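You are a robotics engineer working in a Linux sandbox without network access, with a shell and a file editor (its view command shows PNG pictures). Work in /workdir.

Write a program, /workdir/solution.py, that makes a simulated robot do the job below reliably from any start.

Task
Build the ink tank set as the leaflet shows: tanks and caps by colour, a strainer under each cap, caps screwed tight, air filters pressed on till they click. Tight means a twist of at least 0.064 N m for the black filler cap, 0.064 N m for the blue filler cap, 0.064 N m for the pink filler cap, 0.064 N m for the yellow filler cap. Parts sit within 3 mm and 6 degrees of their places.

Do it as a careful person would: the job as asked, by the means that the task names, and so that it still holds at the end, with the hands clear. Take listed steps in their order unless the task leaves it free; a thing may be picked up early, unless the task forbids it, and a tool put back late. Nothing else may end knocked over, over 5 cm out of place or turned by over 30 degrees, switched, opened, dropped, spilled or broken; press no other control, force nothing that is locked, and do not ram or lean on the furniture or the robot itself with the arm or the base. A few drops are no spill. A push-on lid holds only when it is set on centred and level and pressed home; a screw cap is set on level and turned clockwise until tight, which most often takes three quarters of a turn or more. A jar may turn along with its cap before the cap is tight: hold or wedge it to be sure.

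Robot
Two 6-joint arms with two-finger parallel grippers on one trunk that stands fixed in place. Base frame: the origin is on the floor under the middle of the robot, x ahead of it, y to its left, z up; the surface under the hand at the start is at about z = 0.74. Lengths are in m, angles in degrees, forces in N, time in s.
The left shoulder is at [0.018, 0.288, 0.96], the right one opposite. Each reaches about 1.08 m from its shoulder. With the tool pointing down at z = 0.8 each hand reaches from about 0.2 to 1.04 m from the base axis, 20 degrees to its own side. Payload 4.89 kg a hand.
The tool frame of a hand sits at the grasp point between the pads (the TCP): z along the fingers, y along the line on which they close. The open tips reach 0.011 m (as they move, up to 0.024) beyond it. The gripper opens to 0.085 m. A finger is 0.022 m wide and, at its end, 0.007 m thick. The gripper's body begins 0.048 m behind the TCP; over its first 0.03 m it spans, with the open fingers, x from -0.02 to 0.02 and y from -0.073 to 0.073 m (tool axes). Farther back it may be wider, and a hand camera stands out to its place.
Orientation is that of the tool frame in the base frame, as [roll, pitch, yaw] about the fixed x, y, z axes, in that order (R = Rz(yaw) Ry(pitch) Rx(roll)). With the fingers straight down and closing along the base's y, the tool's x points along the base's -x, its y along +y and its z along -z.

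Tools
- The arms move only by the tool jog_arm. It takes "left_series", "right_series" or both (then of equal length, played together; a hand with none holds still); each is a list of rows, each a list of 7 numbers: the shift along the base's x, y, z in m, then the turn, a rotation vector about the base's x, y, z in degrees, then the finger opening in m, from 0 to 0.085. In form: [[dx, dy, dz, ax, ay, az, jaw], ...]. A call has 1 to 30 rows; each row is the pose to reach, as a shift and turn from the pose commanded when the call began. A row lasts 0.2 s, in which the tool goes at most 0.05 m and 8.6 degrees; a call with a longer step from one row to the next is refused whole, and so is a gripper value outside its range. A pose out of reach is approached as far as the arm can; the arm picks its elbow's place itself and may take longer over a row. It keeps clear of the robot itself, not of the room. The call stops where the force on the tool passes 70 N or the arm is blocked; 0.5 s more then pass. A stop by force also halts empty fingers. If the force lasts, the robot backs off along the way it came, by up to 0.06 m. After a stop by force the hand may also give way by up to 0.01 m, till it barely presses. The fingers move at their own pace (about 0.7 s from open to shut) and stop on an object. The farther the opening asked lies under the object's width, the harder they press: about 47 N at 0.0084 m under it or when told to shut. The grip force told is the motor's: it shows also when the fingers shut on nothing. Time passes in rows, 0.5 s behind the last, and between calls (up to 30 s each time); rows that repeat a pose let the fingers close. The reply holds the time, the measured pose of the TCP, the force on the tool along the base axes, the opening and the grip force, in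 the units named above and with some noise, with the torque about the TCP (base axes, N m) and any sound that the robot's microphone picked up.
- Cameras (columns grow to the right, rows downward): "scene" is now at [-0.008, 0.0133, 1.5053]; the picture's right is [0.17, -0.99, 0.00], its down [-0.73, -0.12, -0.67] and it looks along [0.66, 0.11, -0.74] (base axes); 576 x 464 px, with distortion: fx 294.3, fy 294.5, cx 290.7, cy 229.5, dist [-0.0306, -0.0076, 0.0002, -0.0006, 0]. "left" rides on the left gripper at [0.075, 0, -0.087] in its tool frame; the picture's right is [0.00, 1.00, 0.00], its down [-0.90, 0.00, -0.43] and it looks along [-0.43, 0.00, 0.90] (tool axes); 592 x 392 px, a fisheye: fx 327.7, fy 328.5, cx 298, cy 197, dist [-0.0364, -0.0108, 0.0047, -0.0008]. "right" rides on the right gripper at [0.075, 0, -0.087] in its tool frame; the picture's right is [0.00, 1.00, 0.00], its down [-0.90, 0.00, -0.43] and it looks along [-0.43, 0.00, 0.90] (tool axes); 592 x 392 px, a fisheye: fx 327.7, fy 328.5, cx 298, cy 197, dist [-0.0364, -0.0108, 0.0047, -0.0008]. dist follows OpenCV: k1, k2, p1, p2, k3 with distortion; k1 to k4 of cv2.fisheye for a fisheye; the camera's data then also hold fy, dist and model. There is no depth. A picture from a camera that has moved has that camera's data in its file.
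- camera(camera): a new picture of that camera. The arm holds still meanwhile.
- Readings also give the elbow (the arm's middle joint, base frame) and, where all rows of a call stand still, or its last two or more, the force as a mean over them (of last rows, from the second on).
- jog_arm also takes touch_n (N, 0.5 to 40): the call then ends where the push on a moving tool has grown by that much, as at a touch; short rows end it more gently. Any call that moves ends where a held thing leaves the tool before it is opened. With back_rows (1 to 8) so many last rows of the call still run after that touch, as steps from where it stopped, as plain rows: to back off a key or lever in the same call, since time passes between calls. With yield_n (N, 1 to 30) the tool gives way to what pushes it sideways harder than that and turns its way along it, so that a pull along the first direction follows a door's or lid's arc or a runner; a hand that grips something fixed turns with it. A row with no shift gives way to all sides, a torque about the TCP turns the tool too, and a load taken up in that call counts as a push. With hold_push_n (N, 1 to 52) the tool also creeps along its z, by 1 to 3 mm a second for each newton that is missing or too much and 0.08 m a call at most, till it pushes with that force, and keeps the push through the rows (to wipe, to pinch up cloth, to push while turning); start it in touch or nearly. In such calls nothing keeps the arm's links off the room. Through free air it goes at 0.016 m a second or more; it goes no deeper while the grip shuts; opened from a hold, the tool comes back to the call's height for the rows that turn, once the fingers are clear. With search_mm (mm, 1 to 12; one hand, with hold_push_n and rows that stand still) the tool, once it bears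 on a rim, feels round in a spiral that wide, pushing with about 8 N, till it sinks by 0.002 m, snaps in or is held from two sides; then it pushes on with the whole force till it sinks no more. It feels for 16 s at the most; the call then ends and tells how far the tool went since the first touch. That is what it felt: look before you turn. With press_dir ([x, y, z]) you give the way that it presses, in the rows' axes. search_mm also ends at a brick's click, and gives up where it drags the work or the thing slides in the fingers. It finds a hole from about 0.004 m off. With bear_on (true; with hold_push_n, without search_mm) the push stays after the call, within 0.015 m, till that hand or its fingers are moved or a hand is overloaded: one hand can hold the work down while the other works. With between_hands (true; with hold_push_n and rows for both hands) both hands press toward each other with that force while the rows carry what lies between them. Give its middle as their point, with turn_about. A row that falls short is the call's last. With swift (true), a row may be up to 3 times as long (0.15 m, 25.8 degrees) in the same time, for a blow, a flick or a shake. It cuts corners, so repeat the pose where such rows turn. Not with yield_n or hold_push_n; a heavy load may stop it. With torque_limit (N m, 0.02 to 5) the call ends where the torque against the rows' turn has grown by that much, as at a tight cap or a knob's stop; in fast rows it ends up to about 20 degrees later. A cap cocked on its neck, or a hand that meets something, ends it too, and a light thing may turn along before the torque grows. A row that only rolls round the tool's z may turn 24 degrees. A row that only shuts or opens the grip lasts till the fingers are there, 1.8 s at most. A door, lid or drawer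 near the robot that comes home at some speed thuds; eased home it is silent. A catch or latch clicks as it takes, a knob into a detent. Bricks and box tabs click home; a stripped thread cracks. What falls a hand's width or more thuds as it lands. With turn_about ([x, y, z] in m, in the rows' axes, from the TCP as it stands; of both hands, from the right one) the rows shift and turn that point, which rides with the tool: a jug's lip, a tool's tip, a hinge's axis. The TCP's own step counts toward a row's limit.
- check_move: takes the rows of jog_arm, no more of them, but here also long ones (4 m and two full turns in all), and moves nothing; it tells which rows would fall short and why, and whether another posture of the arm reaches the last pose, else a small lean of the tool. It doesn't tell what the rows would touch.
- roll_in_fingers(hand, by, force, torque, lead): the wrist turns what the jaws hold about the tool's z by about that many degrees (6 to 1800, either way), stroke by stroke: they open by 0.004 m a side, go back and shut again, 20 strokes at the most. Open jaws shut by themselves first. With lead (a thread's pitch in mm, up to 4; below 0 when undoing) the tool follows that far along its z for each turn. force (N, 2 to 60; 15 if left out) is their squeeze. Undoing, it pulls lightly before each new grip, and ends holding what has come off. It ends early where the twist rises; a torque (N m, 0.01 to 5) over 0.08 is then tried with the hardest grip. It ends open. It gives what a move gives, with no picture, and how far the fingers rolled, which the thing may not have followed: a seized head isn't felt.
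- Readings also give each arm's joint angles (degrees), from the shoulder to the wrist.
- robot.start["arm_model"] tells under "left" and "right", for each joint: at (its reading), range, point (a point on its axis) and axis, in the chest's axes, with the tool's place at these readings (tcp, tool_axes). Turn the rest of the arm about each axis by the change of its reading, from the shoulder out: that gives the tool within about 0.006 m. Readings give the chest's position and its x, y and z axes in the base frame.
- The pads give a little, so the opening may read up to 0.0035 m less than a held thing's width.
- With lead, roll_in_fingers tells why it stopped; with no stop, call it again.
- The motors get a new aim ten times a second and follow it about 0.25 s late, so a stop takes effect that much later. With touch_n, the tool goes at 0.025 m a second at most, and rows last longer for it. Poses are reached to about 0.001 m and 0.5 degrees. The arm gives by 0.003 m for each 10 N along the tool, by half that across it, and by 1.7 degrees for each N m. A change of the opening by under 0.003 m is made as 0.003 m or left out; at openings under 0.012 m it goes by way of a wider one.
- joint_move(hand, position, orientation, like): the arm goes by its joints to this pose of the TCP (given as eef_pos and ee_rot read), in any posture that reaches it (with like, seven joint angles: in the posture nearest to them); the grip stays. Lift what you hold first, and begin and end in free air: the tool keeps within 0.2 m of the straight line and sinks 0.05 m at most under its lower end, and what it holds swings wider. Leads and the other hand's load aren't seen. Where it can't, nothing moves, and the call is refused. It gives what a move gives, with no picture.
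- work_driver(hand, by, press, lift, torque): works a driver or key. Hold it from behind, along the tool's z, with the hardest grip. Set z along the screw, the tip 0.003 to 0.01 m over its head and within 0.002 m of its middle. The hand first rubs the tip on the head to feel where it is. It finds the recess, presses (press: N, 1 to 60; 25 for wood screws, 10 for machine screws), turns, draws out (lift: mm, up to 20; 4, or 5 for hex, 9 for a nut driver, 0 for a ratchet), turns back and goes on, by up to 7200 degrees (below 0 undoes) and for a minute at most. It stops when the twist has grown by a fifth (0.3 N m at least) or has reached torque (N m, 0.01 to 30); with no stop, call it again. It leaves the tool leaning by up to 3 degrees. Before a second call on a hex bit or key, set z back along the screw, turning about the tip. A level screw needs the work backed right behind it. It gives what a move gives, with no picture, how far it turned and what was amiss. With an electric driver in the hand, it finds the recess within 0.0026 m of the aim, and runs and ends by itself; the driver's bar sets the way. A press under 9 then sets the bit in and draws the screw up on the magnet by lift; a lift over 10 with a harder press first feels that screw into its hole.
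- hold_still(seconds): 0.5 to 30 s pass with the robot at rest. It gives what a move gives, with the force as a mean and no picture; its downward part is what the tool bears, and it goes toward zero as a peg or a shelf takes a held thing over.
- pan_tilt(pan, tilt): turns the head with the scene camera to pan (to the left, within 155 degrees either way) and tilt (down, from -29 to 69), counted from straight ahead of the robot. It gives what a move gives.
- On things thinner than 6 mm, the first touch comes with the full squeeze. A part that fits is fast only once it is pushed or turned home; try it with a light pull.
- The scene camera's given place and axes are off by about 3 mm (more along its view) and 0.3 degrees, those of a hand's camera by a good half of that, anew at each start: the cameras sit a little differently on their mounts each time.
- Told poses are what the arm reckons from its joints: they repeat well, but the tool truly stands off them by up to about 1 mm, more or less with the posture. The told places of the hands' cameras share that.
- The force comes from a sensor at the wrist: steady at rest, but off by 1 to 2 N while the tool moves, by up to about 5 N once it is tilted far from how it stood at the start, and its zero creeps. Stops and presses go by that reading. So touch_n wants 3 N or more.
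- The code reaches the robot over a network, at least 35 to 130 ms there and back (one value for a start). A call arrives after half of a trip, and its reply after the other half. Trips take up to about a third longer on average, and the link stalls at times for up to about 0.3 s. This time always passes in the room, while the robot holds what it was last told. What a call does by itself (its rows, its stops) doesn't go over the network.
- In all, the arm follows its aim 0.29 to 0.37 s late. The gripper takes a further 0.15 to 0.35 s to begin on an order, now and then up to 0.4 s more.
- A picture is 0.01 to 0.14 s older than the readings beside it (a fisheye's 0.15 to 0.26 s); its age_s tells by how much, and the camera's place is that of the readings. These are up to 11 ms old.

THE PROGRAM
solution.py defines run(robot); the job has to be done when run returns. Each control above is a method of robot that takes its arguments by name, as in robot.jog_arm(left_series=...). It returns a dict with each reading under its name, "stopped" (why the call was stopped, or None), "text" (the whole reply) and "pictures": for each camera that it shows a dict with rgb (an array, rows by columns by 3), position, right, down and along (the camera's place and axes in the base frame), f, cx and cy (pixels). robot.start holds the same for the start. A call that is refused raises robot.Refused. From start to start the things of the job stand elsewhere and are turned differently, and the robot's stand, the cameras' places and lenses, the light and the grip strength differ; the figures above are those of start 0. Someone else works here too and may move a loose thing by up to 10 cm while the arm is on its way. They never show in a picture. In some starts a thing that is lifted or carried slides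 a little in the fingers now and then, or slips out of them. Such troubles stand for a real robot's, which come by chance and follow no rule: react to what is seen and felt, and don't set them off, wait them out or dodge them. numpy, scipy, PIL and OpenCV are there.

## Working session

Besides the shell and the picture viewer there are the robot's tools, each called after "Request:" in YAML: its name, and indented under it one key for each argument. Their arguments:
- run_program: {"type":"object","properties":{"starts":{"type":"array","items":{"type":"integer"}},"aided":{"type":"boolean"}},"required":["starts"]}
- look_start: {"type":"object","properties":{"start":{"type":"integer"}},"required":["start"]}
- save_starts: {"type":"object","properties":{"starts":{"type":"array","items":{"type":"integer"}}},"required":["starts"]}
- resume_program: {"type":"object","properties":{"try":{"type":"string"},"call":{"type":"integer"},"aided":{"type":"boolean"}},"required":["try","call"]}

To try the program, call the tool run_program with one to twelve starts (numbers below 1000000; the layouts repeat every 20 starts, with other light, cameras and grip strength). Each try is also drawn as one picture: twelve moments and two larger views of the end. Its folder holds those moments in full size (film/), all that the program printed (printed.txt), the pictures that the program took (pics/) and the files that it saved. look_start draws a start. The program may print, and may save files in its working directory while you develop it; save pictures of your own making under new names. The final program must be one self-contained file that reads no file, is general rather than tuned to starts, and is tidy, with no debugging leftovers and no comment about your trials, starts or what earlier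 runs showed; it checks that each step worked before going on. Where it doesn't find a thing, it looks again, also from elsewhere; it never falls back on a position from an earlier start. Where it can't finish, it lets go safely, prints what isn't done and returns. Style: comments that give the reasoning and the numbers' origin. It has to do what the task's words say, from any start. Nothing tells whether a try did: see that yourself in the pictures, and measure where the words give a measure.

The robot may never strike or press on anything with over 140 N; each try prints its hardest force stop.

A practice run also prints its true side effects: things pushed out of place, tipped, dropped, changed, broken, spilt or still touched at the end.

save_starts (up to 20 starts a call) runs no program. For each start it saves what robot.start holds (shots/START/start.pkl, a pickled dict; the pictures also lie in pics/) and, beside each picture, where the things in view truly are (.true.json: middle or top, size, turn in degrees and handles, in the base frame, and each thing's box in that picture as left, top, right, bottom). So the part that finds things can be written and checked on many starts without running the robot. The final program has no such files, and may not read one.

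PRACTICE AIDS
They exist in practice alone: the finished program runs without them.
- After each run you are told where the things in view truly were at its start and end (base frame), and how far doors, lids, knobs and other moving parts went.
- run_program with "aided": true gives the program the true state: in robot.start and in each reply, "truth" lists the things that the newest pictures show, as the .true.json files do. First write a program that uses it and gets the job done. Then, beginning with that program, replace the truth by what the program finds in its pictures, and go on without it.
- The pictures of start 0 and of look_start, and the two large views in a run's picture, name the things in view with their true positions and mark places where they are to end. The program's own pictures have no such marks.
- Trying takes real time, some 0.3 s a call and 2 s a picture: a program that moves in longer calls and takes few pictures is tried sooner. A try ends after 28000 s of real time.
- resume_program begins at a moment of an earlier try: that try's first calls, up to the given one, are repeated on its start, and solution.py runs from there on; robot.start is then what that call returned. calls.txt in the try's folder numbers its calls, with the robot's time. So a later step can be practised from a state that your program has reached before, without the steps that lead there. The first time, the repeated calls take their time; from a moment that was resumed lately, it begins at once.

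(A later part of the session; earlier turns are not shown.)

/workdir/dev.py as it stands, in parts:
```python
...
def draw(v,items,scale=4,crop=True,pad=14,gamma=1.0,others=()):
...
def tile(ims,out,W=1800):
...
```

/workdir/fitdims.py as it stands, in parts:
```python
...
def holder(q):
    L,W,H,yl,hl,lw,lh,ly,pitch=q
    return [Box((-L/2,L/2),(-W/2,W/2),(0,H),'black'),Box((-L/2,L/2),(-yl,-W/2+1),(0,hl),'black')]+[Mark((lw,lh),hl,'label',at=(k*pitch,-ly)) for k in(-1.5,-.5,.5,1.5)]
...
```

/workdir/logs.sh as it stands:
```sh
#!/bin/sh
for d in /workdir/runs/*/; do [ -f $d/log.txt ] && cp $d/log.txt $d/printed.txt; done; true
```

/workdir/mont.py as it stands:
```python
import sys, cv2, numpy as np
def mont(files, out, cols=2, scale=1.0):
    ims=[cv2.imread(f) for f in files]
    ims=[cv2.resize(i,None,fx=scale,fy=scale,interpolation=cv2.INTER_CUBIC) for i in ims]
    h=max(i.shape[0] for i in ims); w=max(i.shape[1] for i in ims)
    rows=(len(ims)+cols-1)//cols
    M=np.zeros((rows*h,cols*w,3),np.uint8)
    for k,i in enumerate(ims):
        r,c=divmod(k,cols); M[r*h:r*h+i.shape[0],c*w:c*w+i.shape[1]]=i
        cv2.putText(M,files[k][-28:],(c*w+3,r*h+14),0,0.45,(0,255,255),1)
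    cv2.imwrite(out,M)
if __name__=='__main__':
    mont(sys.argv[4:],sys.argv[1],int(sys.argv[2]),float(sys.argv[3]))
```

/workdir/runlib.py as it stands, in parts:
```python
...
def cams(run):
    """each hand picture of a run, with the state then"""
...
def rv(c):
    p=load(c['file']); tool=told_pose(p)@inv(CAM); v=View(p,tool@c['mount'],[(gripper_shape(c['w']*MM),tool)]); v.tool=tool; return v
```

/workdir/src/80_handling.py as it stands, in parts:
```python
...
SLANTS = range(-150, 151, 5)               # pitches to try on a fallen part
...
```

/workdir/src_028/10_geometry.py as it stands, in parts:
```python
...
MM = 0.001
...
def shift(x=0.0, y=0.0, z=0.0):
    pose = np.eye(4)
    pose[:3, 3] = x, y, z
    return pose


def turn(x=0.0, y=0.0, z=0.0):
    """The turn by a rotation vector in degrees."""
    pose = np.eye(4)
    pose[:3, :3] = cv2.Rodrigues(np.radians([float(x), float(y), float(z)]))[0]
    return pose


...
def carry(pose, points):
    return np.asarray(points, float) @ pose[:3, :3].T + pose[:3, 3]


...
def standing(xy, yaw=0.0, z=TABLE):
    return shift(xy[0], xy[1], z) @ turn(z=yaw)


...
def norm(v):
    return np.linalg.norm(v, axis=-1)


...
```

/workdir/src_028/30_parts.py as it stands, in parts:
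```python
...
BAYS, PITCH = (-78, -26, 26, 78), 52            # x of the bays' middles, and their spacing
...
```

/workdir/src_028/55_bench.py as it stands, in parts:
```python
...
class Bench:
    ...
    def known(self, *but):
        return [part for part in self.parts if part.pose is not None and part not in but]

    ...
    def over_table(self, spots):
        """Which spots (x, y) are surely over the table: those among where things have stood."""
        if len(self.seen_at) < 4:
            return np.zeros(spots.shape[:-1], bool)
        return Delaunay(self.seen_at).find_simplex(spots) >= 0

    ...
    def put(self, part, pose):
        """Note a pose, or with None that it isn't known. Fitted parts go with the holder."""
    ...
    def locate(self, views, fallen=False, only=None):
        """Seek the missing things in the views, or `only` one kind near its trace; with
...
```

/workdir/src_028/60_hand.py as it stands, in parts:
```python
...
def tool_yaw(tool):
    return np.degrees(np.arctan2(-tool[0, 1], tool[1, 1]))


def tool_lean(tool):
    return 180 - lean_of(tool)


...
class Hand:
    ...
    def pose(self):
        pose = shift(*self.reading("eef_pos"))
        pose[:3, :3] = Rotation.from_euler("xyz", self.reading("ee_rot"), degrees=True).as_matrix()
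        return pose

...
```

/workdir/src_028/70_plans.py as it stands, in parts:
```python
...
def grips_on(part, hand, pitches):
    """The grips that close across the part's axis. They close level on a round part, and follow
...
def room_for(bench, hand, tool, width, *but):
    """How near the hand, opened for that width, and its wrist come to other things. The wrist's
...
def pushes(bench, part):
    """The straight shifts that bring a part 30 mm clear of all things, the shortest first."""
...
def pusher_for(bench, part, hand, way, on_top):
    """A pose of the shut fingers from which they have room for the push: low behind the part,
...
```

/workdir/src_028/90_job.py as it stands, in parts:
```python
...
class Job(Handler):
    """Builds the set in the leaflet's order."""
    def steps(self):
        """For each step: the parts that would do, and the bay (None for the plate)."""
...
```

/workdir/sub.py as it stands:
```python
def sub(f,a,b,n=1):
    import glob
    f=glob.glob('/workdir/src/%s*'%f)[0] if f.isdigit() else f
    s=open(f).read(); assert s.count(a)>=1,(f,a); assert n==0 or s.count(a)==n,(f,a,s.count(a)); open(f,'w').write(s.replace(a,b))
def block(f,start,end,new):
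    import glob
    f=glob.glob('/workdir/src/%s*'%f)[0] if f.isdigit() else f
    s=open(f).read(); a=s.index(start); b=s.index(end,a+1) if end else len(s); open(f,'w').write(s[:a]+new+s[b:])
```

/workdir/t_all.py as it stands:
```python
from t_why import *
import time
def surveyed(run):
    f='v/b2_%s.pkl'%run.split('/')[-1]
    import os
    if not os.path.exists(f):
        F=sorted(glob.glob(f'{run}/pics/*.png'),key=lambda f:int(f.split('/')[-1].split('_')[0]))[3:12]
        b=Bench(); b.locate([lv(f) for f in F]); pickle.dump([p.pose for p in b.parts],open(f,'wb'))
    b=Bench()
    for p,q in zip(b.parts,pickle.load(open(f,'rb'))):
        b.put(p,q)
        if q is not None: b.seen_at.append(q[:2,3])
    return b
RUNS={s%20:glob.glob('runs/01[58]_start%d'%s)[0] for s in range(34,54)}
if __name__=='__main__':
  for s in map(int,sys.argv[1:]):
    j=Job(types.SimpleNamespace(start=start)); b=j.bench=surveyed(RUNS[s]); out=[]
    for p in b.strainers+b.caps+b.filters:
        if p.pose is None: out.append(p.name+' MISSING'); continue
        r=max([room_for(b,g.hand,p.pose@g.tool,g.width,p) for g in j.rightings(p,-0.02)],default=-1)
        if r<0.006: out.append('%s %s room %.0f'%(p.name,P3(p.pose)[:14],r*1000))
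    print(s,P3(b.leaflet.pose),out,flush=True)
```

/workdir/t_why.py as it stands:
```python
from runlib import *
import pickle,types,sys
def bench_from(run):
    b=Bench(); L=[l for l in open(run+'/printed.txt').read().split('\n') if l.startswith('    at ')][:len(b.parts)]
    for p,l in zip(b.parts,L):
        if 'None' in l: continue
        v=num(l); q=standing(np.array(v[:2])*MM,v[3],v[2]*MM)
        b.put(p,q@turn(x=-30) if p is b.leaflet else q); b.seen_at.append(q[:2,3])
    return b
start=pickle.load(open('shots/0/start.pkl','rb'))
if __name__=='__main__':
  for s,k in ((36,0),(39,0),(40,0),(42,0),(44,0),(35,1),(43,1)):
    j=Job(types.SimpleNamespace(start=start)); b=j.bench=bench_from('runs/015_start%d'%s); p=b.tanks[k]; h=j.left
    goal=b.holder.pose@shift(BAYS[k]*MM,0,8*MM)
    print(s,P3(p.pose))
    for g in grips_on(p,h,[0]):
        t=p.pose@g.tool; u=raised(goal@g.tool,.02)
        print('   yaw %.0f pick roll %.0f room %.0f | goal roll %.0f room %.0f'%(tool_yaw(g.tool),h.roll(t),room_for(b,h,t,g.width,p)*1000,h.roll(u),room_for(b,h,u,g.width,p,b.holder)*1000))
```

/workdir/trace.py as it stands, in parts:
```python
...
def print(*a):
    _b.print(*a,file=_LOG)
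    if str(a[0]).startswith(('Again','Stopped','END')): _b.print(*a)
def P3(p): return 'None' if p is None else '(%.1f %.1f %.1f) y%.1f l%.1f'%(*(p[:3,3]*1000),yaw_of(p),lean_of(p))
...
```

```bash
cd /workdir && ./logs.sh; python3 summ.py runs/028_start{41,43,45} | cut -c1-900; grep -n "    at \|INJECT" runs/028_start41/log.txt | grep -i "pink cap\|INJECT" | head; grep -n "    at cover\|    at leaflet\|    at holder\|INJECT" runs/028_start43/log.txt | head -8;  grep -n "    at blue tank\|    at leaflet\|    at holder\|INJECT" runs/028_start45/log.txt | head -8
```

```text
== runs/028_start41 END real 4464 cpu 703 calls 687
 tan:0 tan:0
  pink tank 2 t139 p0: L132 INJECT ('tank', 3, 'carry', 0.9157526893886004) pink tank (594.8 96.1 867.6) y108.2 l0.2; L133 heard thud, thud; L135 !the pink tank slipped out of the fingers; L139 find; L345 survey; L504 relocate; L525 !the pink tank slipped out of the fingers; L529 find
  yellow tank 3 t374 p0: L603 relocate; L613 !the left hand didn't get there: stopped in row 11 (left hand): the force on the tool changed by as much as was asked; the commanded pose now lies on the row's line, as far along as the tool got; L617 relocate; L627 !the left hand didn't get there: stopped in row 11 (left hand): the force on the tool changed by as much as was asked; the commanded pose now lies on the row's line, as far along as the tool got; L631 relocate; L638 !the yellow tank isn't where it was; L642 push_clear; L648 find
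  cover plate t465 p0: L718 !the cover plate slipped out of the fingers; L722 find; L757 INJECT ('plate', 1, 'peck', 0.30835583540302336) cover plate (584.7 129.1 835.5) y108.0 l0.3; L760 !the cover plate slipped out of the fingers
 str:0 str:0 str:0 str:0 cap:0
  blue cap 1 t756 p0: L969 relocate
  pink cap 2 t879 p0: L1055 find; L1068 survey; L1152 !the pink cap can't be found; L1154 find; L1167 survey; L1260 !the pink cap can't be found; L1262 find; L1275 survey; ...27 more; L2271 !the pink cap can't be found; L2272 Stopped: the pink cap can't be found

== runs/028_start43 END real 891 cpu 124 calls 148
 tan:0 tan:0 tan:0 tan:0
  cover plate t234 p0: L210 INJECT ('plate', 1, 'near', 0.5934343911270747) cover plate (860.6 163.7 921.2) y54.2 l0.1; L211 heard thud; L213 !the cover plate slipped out of the fingers; L217 find; L228 relocate; L229 push_clear; L230 !no hand can get at the cover plate; L232 find; ...38 more; L380 !no hand can get at the cover plate; L381 Stopped: no hand can get at the cover plate

== runs/028_start45 END real 827 cpu 204 calls 84
 tan:0
  blue tank 1 t106 p0: L103 INJECT ('tank', 2, 'near', 0.8846186573886375) blue tank (814.7 131.0 861.5) y-65.1 l0.1; L106 !the blue tank slipped out of the fingers; L116 find; L152 relocate; L153 push_clear; L154 !no hand can get at the blue tank; L156 find; L209 relocate; ...37 more; L687 !no hand can get at the blue tank; L688 Stopped: no hand can get at the blue tank

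32:    at pink cap (425.7 12.3 740.0) y0.0 l0.0
132:INJECT ('tank', 3, 'carry', 0.9157526893886004) pink tank (594.8 96.1 867.6) y108.2 l0.2
374:    at pink cap None
492:    at pink cap None
757:INJECT ('plate', 1, 'peck', 0.30835583540302336) cover plate (584.7 129.1 835.5) y108.0 l0.3
1059:    at pink cap None
1063:    at pink cap None
1067:    at pink cap None
1097:    at pink cap None
1140:    at pink cap None
23:    at leaflet (950.7 12.6 740.6) y-82.2 l29.7
24:    at holder (803.6 198.8 740.0) y54.6 l0.0
25:    at cover plate (877.7 432.2 752.0) y-88.2 l0.0
210:INJECT ('plate', 1, 'near', 0.5934343911270747) cover plate (860.6 163.7 921.2) y54.2 l0.1
227:    at cover plate (857.2 166.1 740.0) y57.2 l0.0
242:    at cover plate (857.7 166.0 740.0) y57.2 l0.0
257:    at cover plate (857.5 166.1 740.0) y57.3 l0.0
272:    at cover plate (857.4 165.9 740.0) y57.3 l0.0
23:    at leaflet (956.1 20.5 729.0) y-86.7 l29.7
24:    at holder (812.9 120.2 740.0) y-65.0 l0.0
28:    at blue tank (600.2 211.9 740.0) y-14.1 l0.1
103:INJECT ('tank', 2, 'near', 0.8846186573886375) blue tank (814.7 131.0 861.5) y-65.1 l0.1
151:    at blue tank (896.5 57.1 780.7) y-134.9 l110.1
208:    at blue tank (895.3 57.8 782.7) y-138.6 l110.0
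261:    at blue tank (895.6 57.9 782.0) y-138.6 l109.9
314:    at blue tank (895.5 58.0 782.7) y-138.1 l110.2
```

```bash
cd /workdir && export OMP_NUM_THREADS=1; python3 - <<'E'
from runlib import *
from mont import mont
F=[]
for run in ('43','45'):
    C=cams('runs/028_start'+run); F+=[[c['file'] for c in C if 'find' in c['who']][-1]]
C=cams('runs/028_start41'); S=[c for c in C if 'survey' in c['who']]
print([(c['n'],c['hand']) for c in S][:26])
F+=[c['file'] for c in S[0:8] if c['hand']=='r'][:2]+[c['file'] for c in S[-8:] if c['hand']=='r'][:2]
mont(F,'v/a.png',3,1.0)
E
```

```text
[(3, 'r'), (5, 'r'), (7, 'r'), (10, 'l'), (12, 'l'), (14, 'l'), (16, 'l'), (18, 'l'), (85, 'r'), (87, 'r'), (89, 'r'), (92, 'l'), (94, 'l'), (96, 'l'), (98, 'l'), (100, 'l'), (406, 'r'), (408, 'r'), (410, 'r'), (413, 'l'), (415, 'l'), (417, 'l'), (419, 'l'), (421, 'l'), (430, 'r'), (432, 'r')]
```

View /workdir/v/a.png

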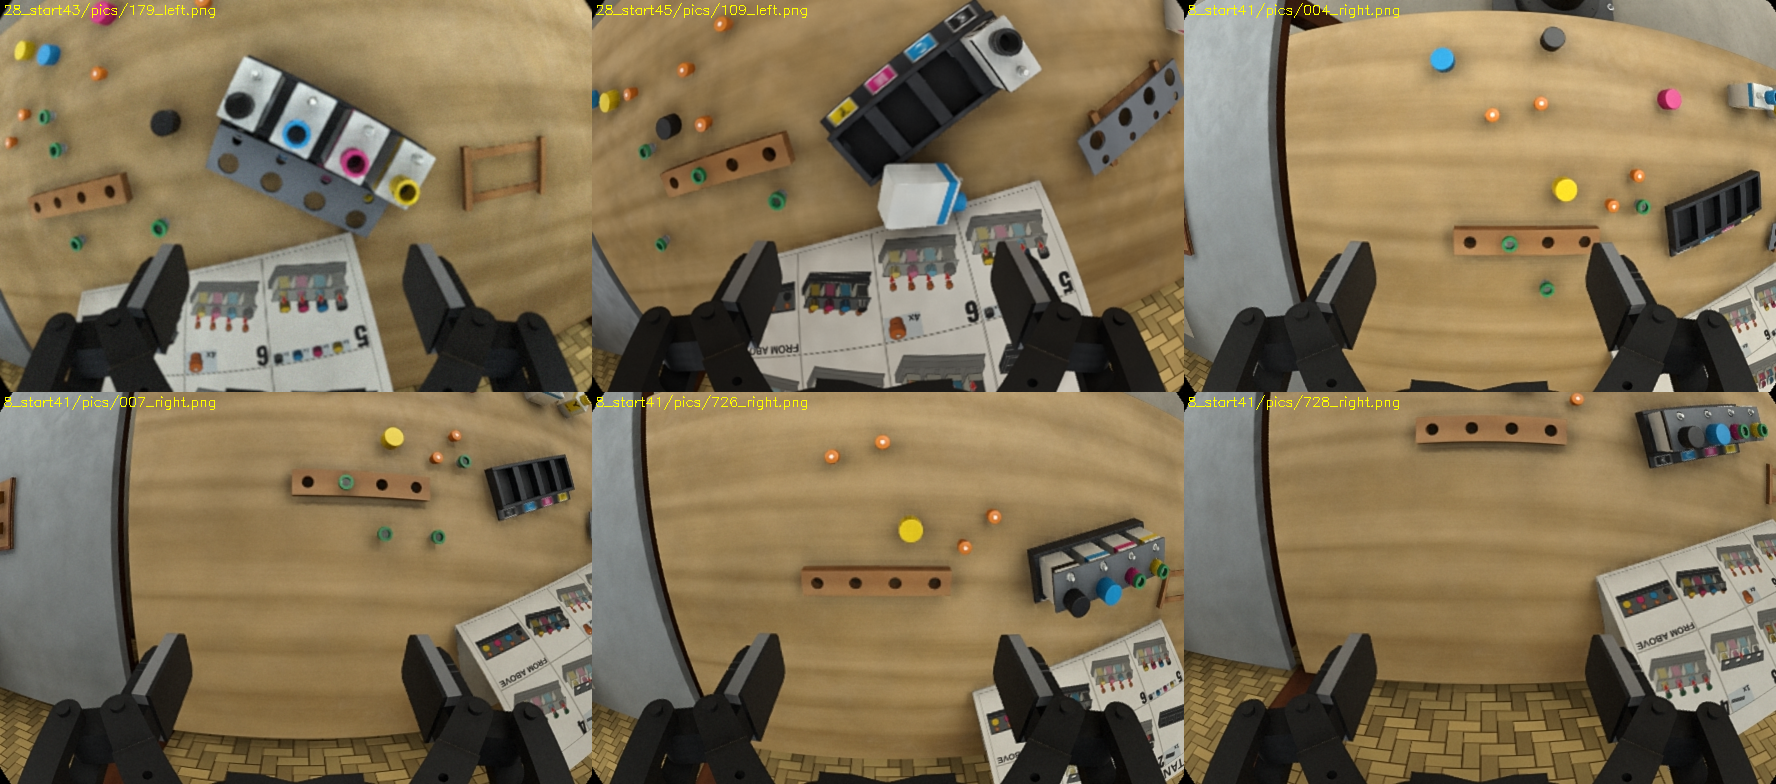

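```bash
cd /workdir && export OMP_NUM_THREADS=1; python3 - <<'E'
from runlib import *
from mont import mont
C=cams('runs/028_start41')
F=[c['file'] for c in C if c['n'] in (85,100,92)]+[c['file'] for c in C if 70<c['n']<84 and 'find' in c['who']][:3]
mont(F,'v/a.png',3,1.0)
E
sed -n 128,140p runs/028_start41/log.txt | cut -c1-200; grep -n "    at pink tank" runs/028_start41/log.txt | head
```

```text
  #71 r511 t154 l _follow<pick<_pick n2  -> (459.8 536.1 825.9) y46.1 l0.4 F[-0.4  0.2 -0.2] Tz0.000 w56.0/50.0 g23 
    held (-0.0 0.5 66.4) [  0.2   0.1 179.9] ref (0.3 0.4 66.7) [  1.1  -0.  179.9]
>> insert ['left', 'pink tank', '', 2] cpu 56
  #72 r519 t158 l _follow<travel<view_set n18  -> (594.5 96.3 934.0) y-71.9 l0.3 F[-0.3  0.5 -0.4] Tz-0.010 w56.0/50.0 g24 
INJECT ('tank', 3, 'carry', 0.9157526893886004) pink tank (594.8 96.1 867.6) y108.2 l0.2
  #73 r522 t160 l _follow<travel<view_set n3  -> (594.6 96.4 933.9) y-71.9 l0.3 F[-0.2  0.4 -0.1] Tz-0.010 w64.0/64.0 g0 ['heard: thud, thud']
  #74 r524 t162 l _follow<travel<view_set n3  -> (594.6 96.4 933.9) y-71.9 l0.3 F[-0.4  0.5 -0.1] Tz-0.010 w50.0/50.0 g0 
Again, since the pink tank slipped out of the fingers
>> free_hands [] cpu 56
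  #75 r528 t164 l _follow<set_jaw<let_go n3  -> (594.6 96.4 933.9) y-71.9 l0.3 F[-0.5  0.5 -0.1] Tz-0.010 w62.0/62.0 g0 
  #76 r530 t165 l _follow<rise<free_hands n1  -> (594.6 96.4 933.9) y-71.9 l0.3 F[-0.2  0.7  0. ] Tz-0.020 w62.0/62.0 g0 
>> find ['pink tank'] cpu 56
  #77 r537 t168 l _follow<travel<find n10  -> (594.9 96.4 1000.3) y-18.9 l15.2 F[ 0.2  0.2 -0.3] Tz-0.010 w84.8/85.0 g0 
27:    at pink tank (460.0 533.4 740.0) y-133.5 l0.2
180:    at pink tank None
259:    at pink tank None
344:    at pink tank None
369:    at pink tank None
487:    at pink tank (364.4 19.5 758.0) y4.0 l90.0
573:    at pink tank (449.9 61.5 740.0) y144.6 l0.0
1092:    at pink tank (575.4 152.4 748.0) y108.3 l0.0
1135:    at pink tank (575.4 152.4 748.0) y108.3 l0.0
1191:    at pink tank (575.2 152.2 748.0) y108.3 l0.0
```

View /workdir/v/a.png

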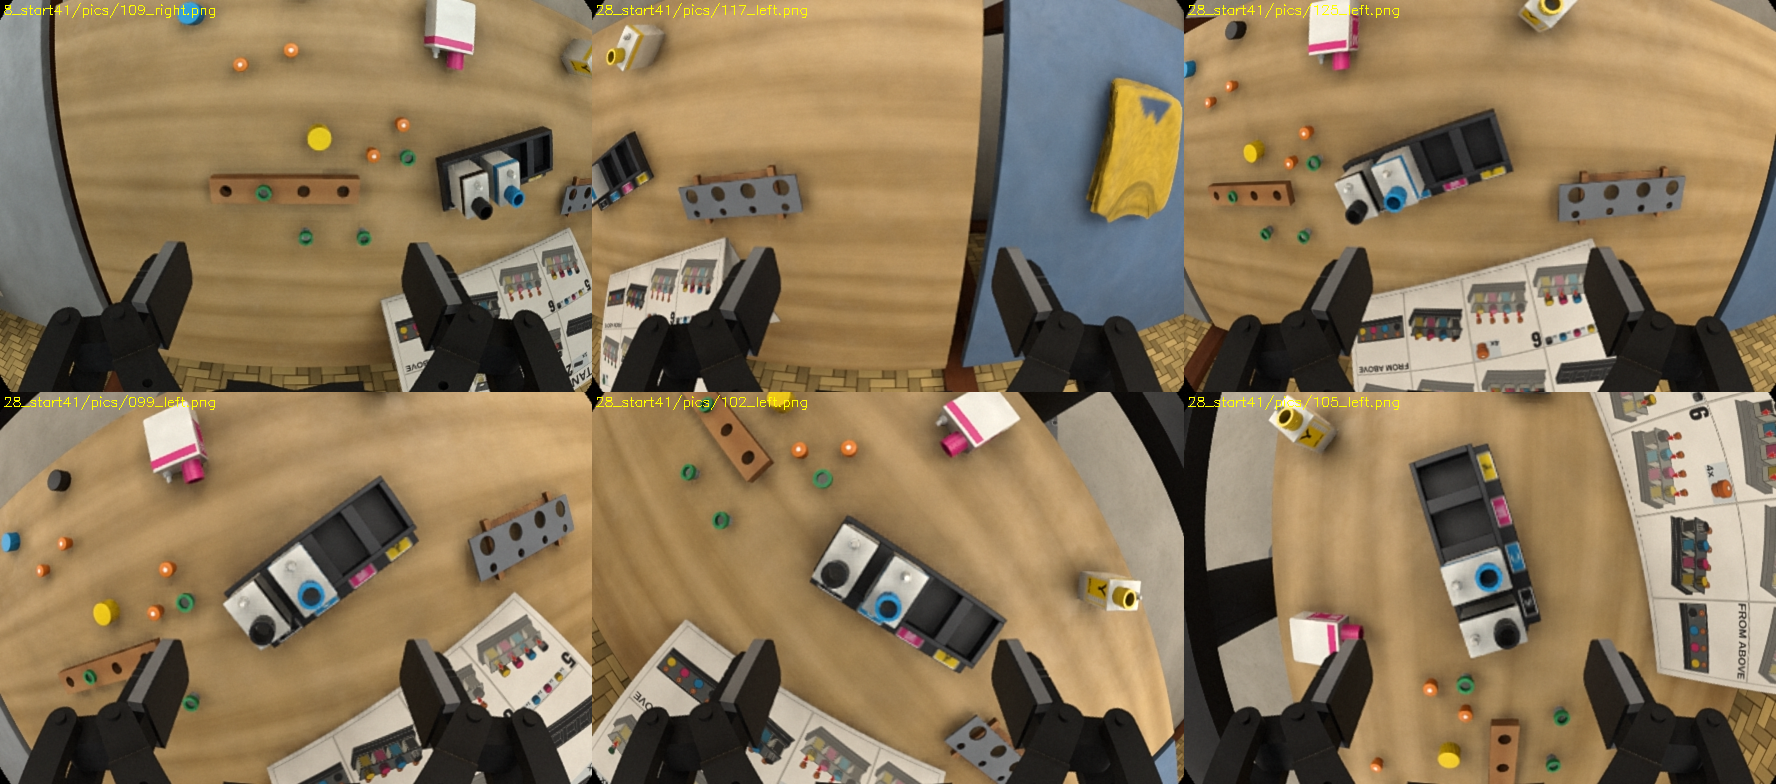

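View /workdir/runs/028_start41/film.png

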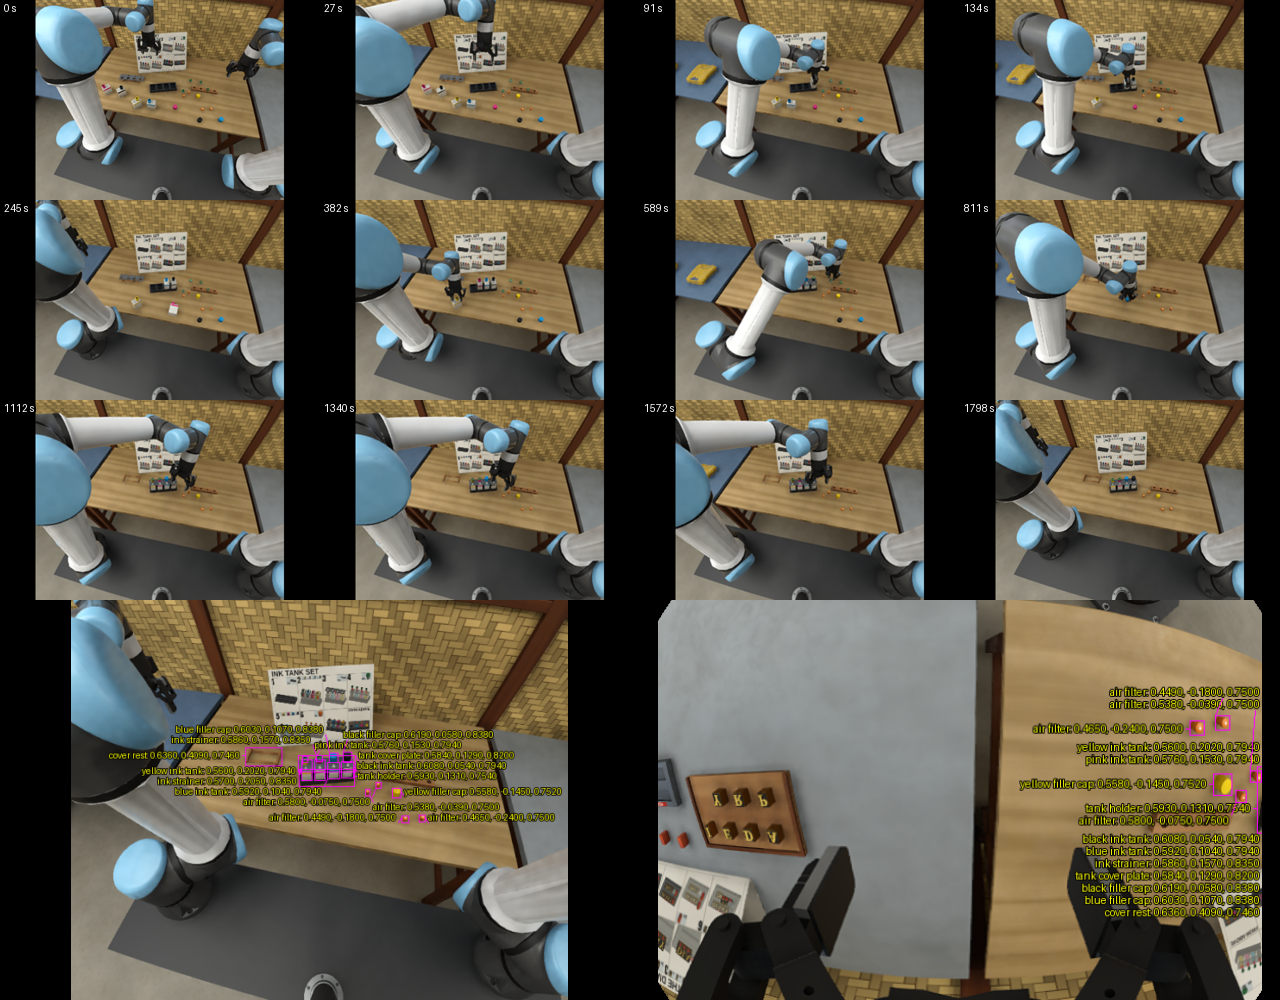

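```bash
cd /workdir && python3 - <<'E'
from sub import *
block('55','    def gaps(self, points, *but):','    def over_table','''    def gap_table(self, points, *but):
        """Each point's distance from each thing. The leaflet is known less well, by 6 mm."""
        return np.array([np.ones(len(points))] + [part.gaps(points) - (part is self.leaflet) * 6 * MM
                                                  for part in self.known(*but)])

    def gaps(self, points, *but):
        return self.gap_table(points, *but).min(0)

''')
block('70','def pushes(','def pusher_for','''def pushes(bench, part):
    """The straight shifts that take a part no deeper into anything. Those come first that bring
    most of it 30 mm clear of all things, and of these the shortest."""
    hull, found = carry(part.pose, part.hull), []
    before = bench.gap_table(hull, part)
    least = np.minimum(before.min(1), 5 * MM) - 1 * MM
    for angle in range(0, 360, 10):
        best, enough = None, np.mean(before.min(0) > 0.03) + 0.2
        for length in np.arange(0.02, 0.16, 0.01):
            way = turn(z=angle)[:3, 0] * length
            gaps = bench.gap_table(hull + way, part)
            if (gaps.min(1) < least).any():
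                break
            clear = np.mean(gaps.min(0) > 0.03)
            if clear >= min(enough, 1) and bench.over_table((hull.mean(0) + way)[:2]):
                best, enough = (1 - clear, length, way), clear + 0.05
                if clear == 1:
                    break
        found += [best] if best else []
    return [way for *_, way in sorted(found, key=lambda push: push[:2])]


''')
E
cat > t_gap.py <<'E'
from t_why import *
import time
def state(run,m):
    j=Job(types.SimpleNamespace(start=start)); b=j.bench=bench_from(run)
    for parts,bay in list(j.steps())[:m]:
        p=[q for q in parts if q.seat is None][0]; p.seat=shift((0 if bay is None else BAYS[bay])*MM,*np.array(p.way.seat)*MM)
    b.put(b.holder,b.holder.pose); return j,b
def show(j,b,p):
    print(p.name,P3(p.pose))
    hull=carry(p.pose,p.hull); print({q.name:round(q.gaps(hull).min()*1000,1) for q in b.known(p) if q.gaps(hull).min()<0.06})
    R=[(round(1000*room_for(b,h,p.pose@g.tool,g.width,p),1),h.name,round(tool_yaw(p.pose@g.tool)),round(tool_lean(p.pose@g.tool))) for h in j.hands for g in grips_on(p,h,SLANTS)]
    print(sorted(R,reverse=True)[:4]); t0=time.time()
    P=pushes(b,p); print([(round(np.degrees(np.arctan2(w[1],w[0]))),round(norm(w)*1000)) for w in P],time.time()-t0)
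    for w in P[:6]:
        for h,top in itertools.product(j.hands,(0,1)):
            t=pusher_for(b,p,h,w,top)
            if t is not None: print(w,h.name,top,round(tool_yaw(t)),round(tool_lean(t)))
j,b=state('runs/027_start27',8); p=b.strainers[3]; b.put(p,standing((.8213,.1704),-45)@p.rests[2]); show(j,b,p)
j,b=state('runs/028_start43',4); b.put(b.holder,standing((.8105,.201),54.6)); b.put(b.plate,standing((.8575,.166),57.3)); show(j,b,b.plate)
j,b=state('runs/028_start45',1); p=b.tanks[1]
C=cams('runs/028_start45'); c=[c for c in C if 'find' in c['who']][-1]; b.put(p,None); p.trace=np.array([.9,.09,.77]); b.locate([rv(c)],True,p); show(j,b,p); print(carry(p.pose,[0,0,.046]))
tile([draw(rv(c),[(p.shape,p.pose)],6,pad=40)],'v/a.png')
E
export OMP_NUM_THREADS=1; python3 t_gap.py
```

```text
strainer (821.3 170.4 746.3) yaw -45.00 lean 78.00
{'leaflet': np.float64(-0.2), 'holder': np.float64(24.9), 'yellow tank': np.float64(33.5)}
[(np.float64(-7.9), 'left', 135, 22), (np.float64(-7.9), 'left', 135, 18), (np.float64(-7.9), 'left', 135, 17), (np.float64(-7.9), 'left', 135, 12)]
[(110, 100), (100, 160)] 0.10847091674804688
[-0.03  0.09  0.  ] left 1 20 0
[-0.03  0.16  0.  ] left 1 10 0
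cover plate (857.5 166.0 740.0) yaw 57.30 lean 0.00
{'leaflet': np.float64(-0.4), 'holder': np.float64(-5.0), 'yellow tank': np.float64(3.5), 'pink tank': np.float64(5.0), 'blue tank': np.float64(6.9), 'black tank': np.float64(8.6), 'black cap': np.float64(44.8)}
[(np.float64(-13.2), 'right', -123, 50), (np.float64(-13.2), 'right', -123, 45), (np.float64(-13.2), 'left', -123, 50), (np.float64(-13.2), 'left', -123, 45)]
[(-30, 40), (-70, 30), (-80, 30), (-100, 40)] 0.13689827919006348
[ 0.03 -0.02  0.  ] left 1 -30 0
[-0.01 -0.04  0.  ] left 1 -10 0
blue tank (895.7 57.6 783.2) yaw -139.53 lean 110.06
{'leaflet': np.float64(3.9), 'holder': np.float64(0.3)}
[(-inf, 'right', 65, 56), (-inf, 'right', 65, 56), (-inf, 'right', 65, 56), (-inf, 'right', 65, 51)]
[(100, 100), (110, 90)] 0.05603289604187012
[-0.02  0.1   0.  ] left 1 100 0
[-0.03  0.08  0.  ] left 1 110 0
[-0.03  0.08  0.  ] right 1 20 40
[0.91 0.1  0.77]
```

```bash
cd /workdir && python3 - <<'E'
from sub import *
block('70','def pushes(','def pusher_for','''def pushes(bench, part):
    """The straight shifts that crowd a part no more against any thing than it is. Those come first
    that bring most of it 30 mm clear of all things, and of these the shortest."""
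    def crowding(gaps):
        return np.maximum(4 * MM - gaps, 0).sum(1)

    hull, found = carry(part.pose, part.hull), []
    before = bench.gap_table(hull, part)
    for angle in range(0, 360, 10):
        best, enough = None, min(np.mean(before.min(0) > 0.03) + 0.2, 1)
        for length in np.arange(0.02, 0.16, 0.01):
            way = turn(z=angle)[:3, 0] * length
            gaps = bench.gap_table(hull + way, part)
            if (crowding(gaps) > 1.2 * crowding(before) + 1 * MM).any():
                break
            clear = np.mean(gaps.min(0) > 0.03)
            if clear >= enough and bench.over_table((hull.mean(0) + way)[:2]):
                best, enough = (1 - clear, length, way), clear + 1e-3
        found += [best] if best else []
    return [way for *_, way in sorted(found, key=lambda push: push[:2])]


''')
E
export OMP_NUM_THREADS=1 OPENBLAS_NUM_THREADS=1; python3 t_gap.py; (timeout 550 python3 t_plan2.py 1 6 0 2 4 6 8 > /tmp/a.txt 2>&1 &  timeout 550 python3 t_plan2.py 1 6 1 3 5 7 9 > /tmp/b.txt 2>&1; wait); cat /tmp/a.txt /tmp/b.txt
```

```text
strainer (821.3 170.4 746.3) yaw -45.00 lean 78.00
{'leaflet': np.float64(-0.2), 'holder': np.float64(24.9), 'yellow tank': np.float64(33.5)}
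[(np.float64(-7.9), 'left', 135, 22), (np.float64(-7.9), 'left', 135, 18), (np.float64(-7.9), 'left', 135, 17), (np.float64(-7.9), 'left', 135, 12)]
[(110, 100), (100, 160)] 0.10395622253417969
[-0.03  0.09  0.  ] left 1 20 0
[-0.03  0.16  0.  ] left 1 10 0
cover plate (857.5 166.0 740.0) yaw 57.30 lean 0.00
{'leaflet': np.float64(-0.4), 'holder': np.float64(-5.0), 'yellow tank': np.float64(3.5), 'pink tank': np.float64(5.0), 'blue tank': np.float64(6.9), 'black tank': np.float64(8.6), 'black cap': np.float64(44.8)}
[(np.float64(-13.2), 'right', -123, 50), (np.float64(-13.2), 'right', -123, 45), (np.float64(-13.2), 'left', -123, 50), (np.float64(-13.2), 'left', -123, 45)]
[] 0.0722358226776123
blue tank (895.7 57.6 783.2) yaw -139.53 lean 110.06
{'leaflet': np.float64(3.9), 'holder': np.float64(0.3)}
[(-inf, 'right', 65, 56), (-inf, 'right', 65, 56), (-inf, 'right', 65, 56), (-inf, 'right', 65, 51)]
[(110, 110), (100, 100)] 0.05897712707519531
[-0.04  0.1   0.  ] left 1 110 0
[-0.04  0.1   0.  ] right 1 20 40
[-0.02  0.1   0.  ] left 1 100 0
[0.91 0.1  0.77]
0 4 blue tank (625.8 327.0 758.0) yaw 67.99 lean 90.00 by holder 1 PUSH0:60/0 l35/8 >0(55) l0/44 ok 2s
4 3 yellow tank (626.8 305.3 768.0) yaw 39.37 lean 90.00 by holder 1 PUSH0:70/40 l0/12 >90(0) l35/76 >0(55) l0/13 ok 6s
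4 4 air filter (753.3 -25.3 748.6) yaw -124.04 lean 90.00 by strainer rack 6 PUSH0:30/40 r35/10 >0(55) l0/14 ok 2s
6 0 black cap (685.3 153.0 754.5) yaw -32.26 lean 90.00 by holder 8 PUSH0:60/25 PUSH0:20/0 l0/-2 >90(0) l35/28 >0(55) l0/28 ok 14s
6 3 black tank (611.4 286.5 758.0) yaw -116.73 lean 90.00 by yellow tank 0 [yellow tank]l0/23 >0(0) [blue tank]l0/23 >0(0) l35/53 >0(55) l0/69 ok 3s
8 0 black tank (667.5 288.8 768.0) yaw -31.01 lean 90.00 by blue tank 2 [blue tank]l0/13 >0(0) r35/11 >0(55) l0/28 ok 2s
8 5 pink cap (710.1 298.2 754.5) yaw 87.44 lean 90.00 by holder 4 PUSH0:60/25 l35/9 >0(55) l0/8 ok 8s
0 30
1 5 black tank (464.4 226.9 768.0) yaw 23.94 lean 90.00 by yellow tank 5 [yellow tank]l20/5 >0(20) r0/38 >90(0) r35/11 >0(55) l0/37 ok 4s
7 1 strainer (795.0 124.7 746.3) yaw 32.12 lean 78.00 by holder 2 PUSH0:100/0 PUSH0:50/25 l2/19 >90(10) l35/23 >0(55) l0/20 ok 4s
7 5 strainer (721.2 205.7 746.3) yaw 163.14 lean 78.00 by holder 0 PUSH0:160/25 l23/26 >0(55) l0/20 ok 12s
9 3 blue tank (572.2 222.5 758.0) yaw -152.59 lean 90.00 by holder 8 PUSH0:30/0 l45/8 >90(45) r35/9 >0(55) l0/37 ok 5s
9 4 black cap (589.1 55.9 754.5) yaw 16.54 lean 90.00 by holder 0 PUSH0:60/40 r35/9 >90(35) l50/32 >0(40) l0/36 ok 12s
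0 30
```

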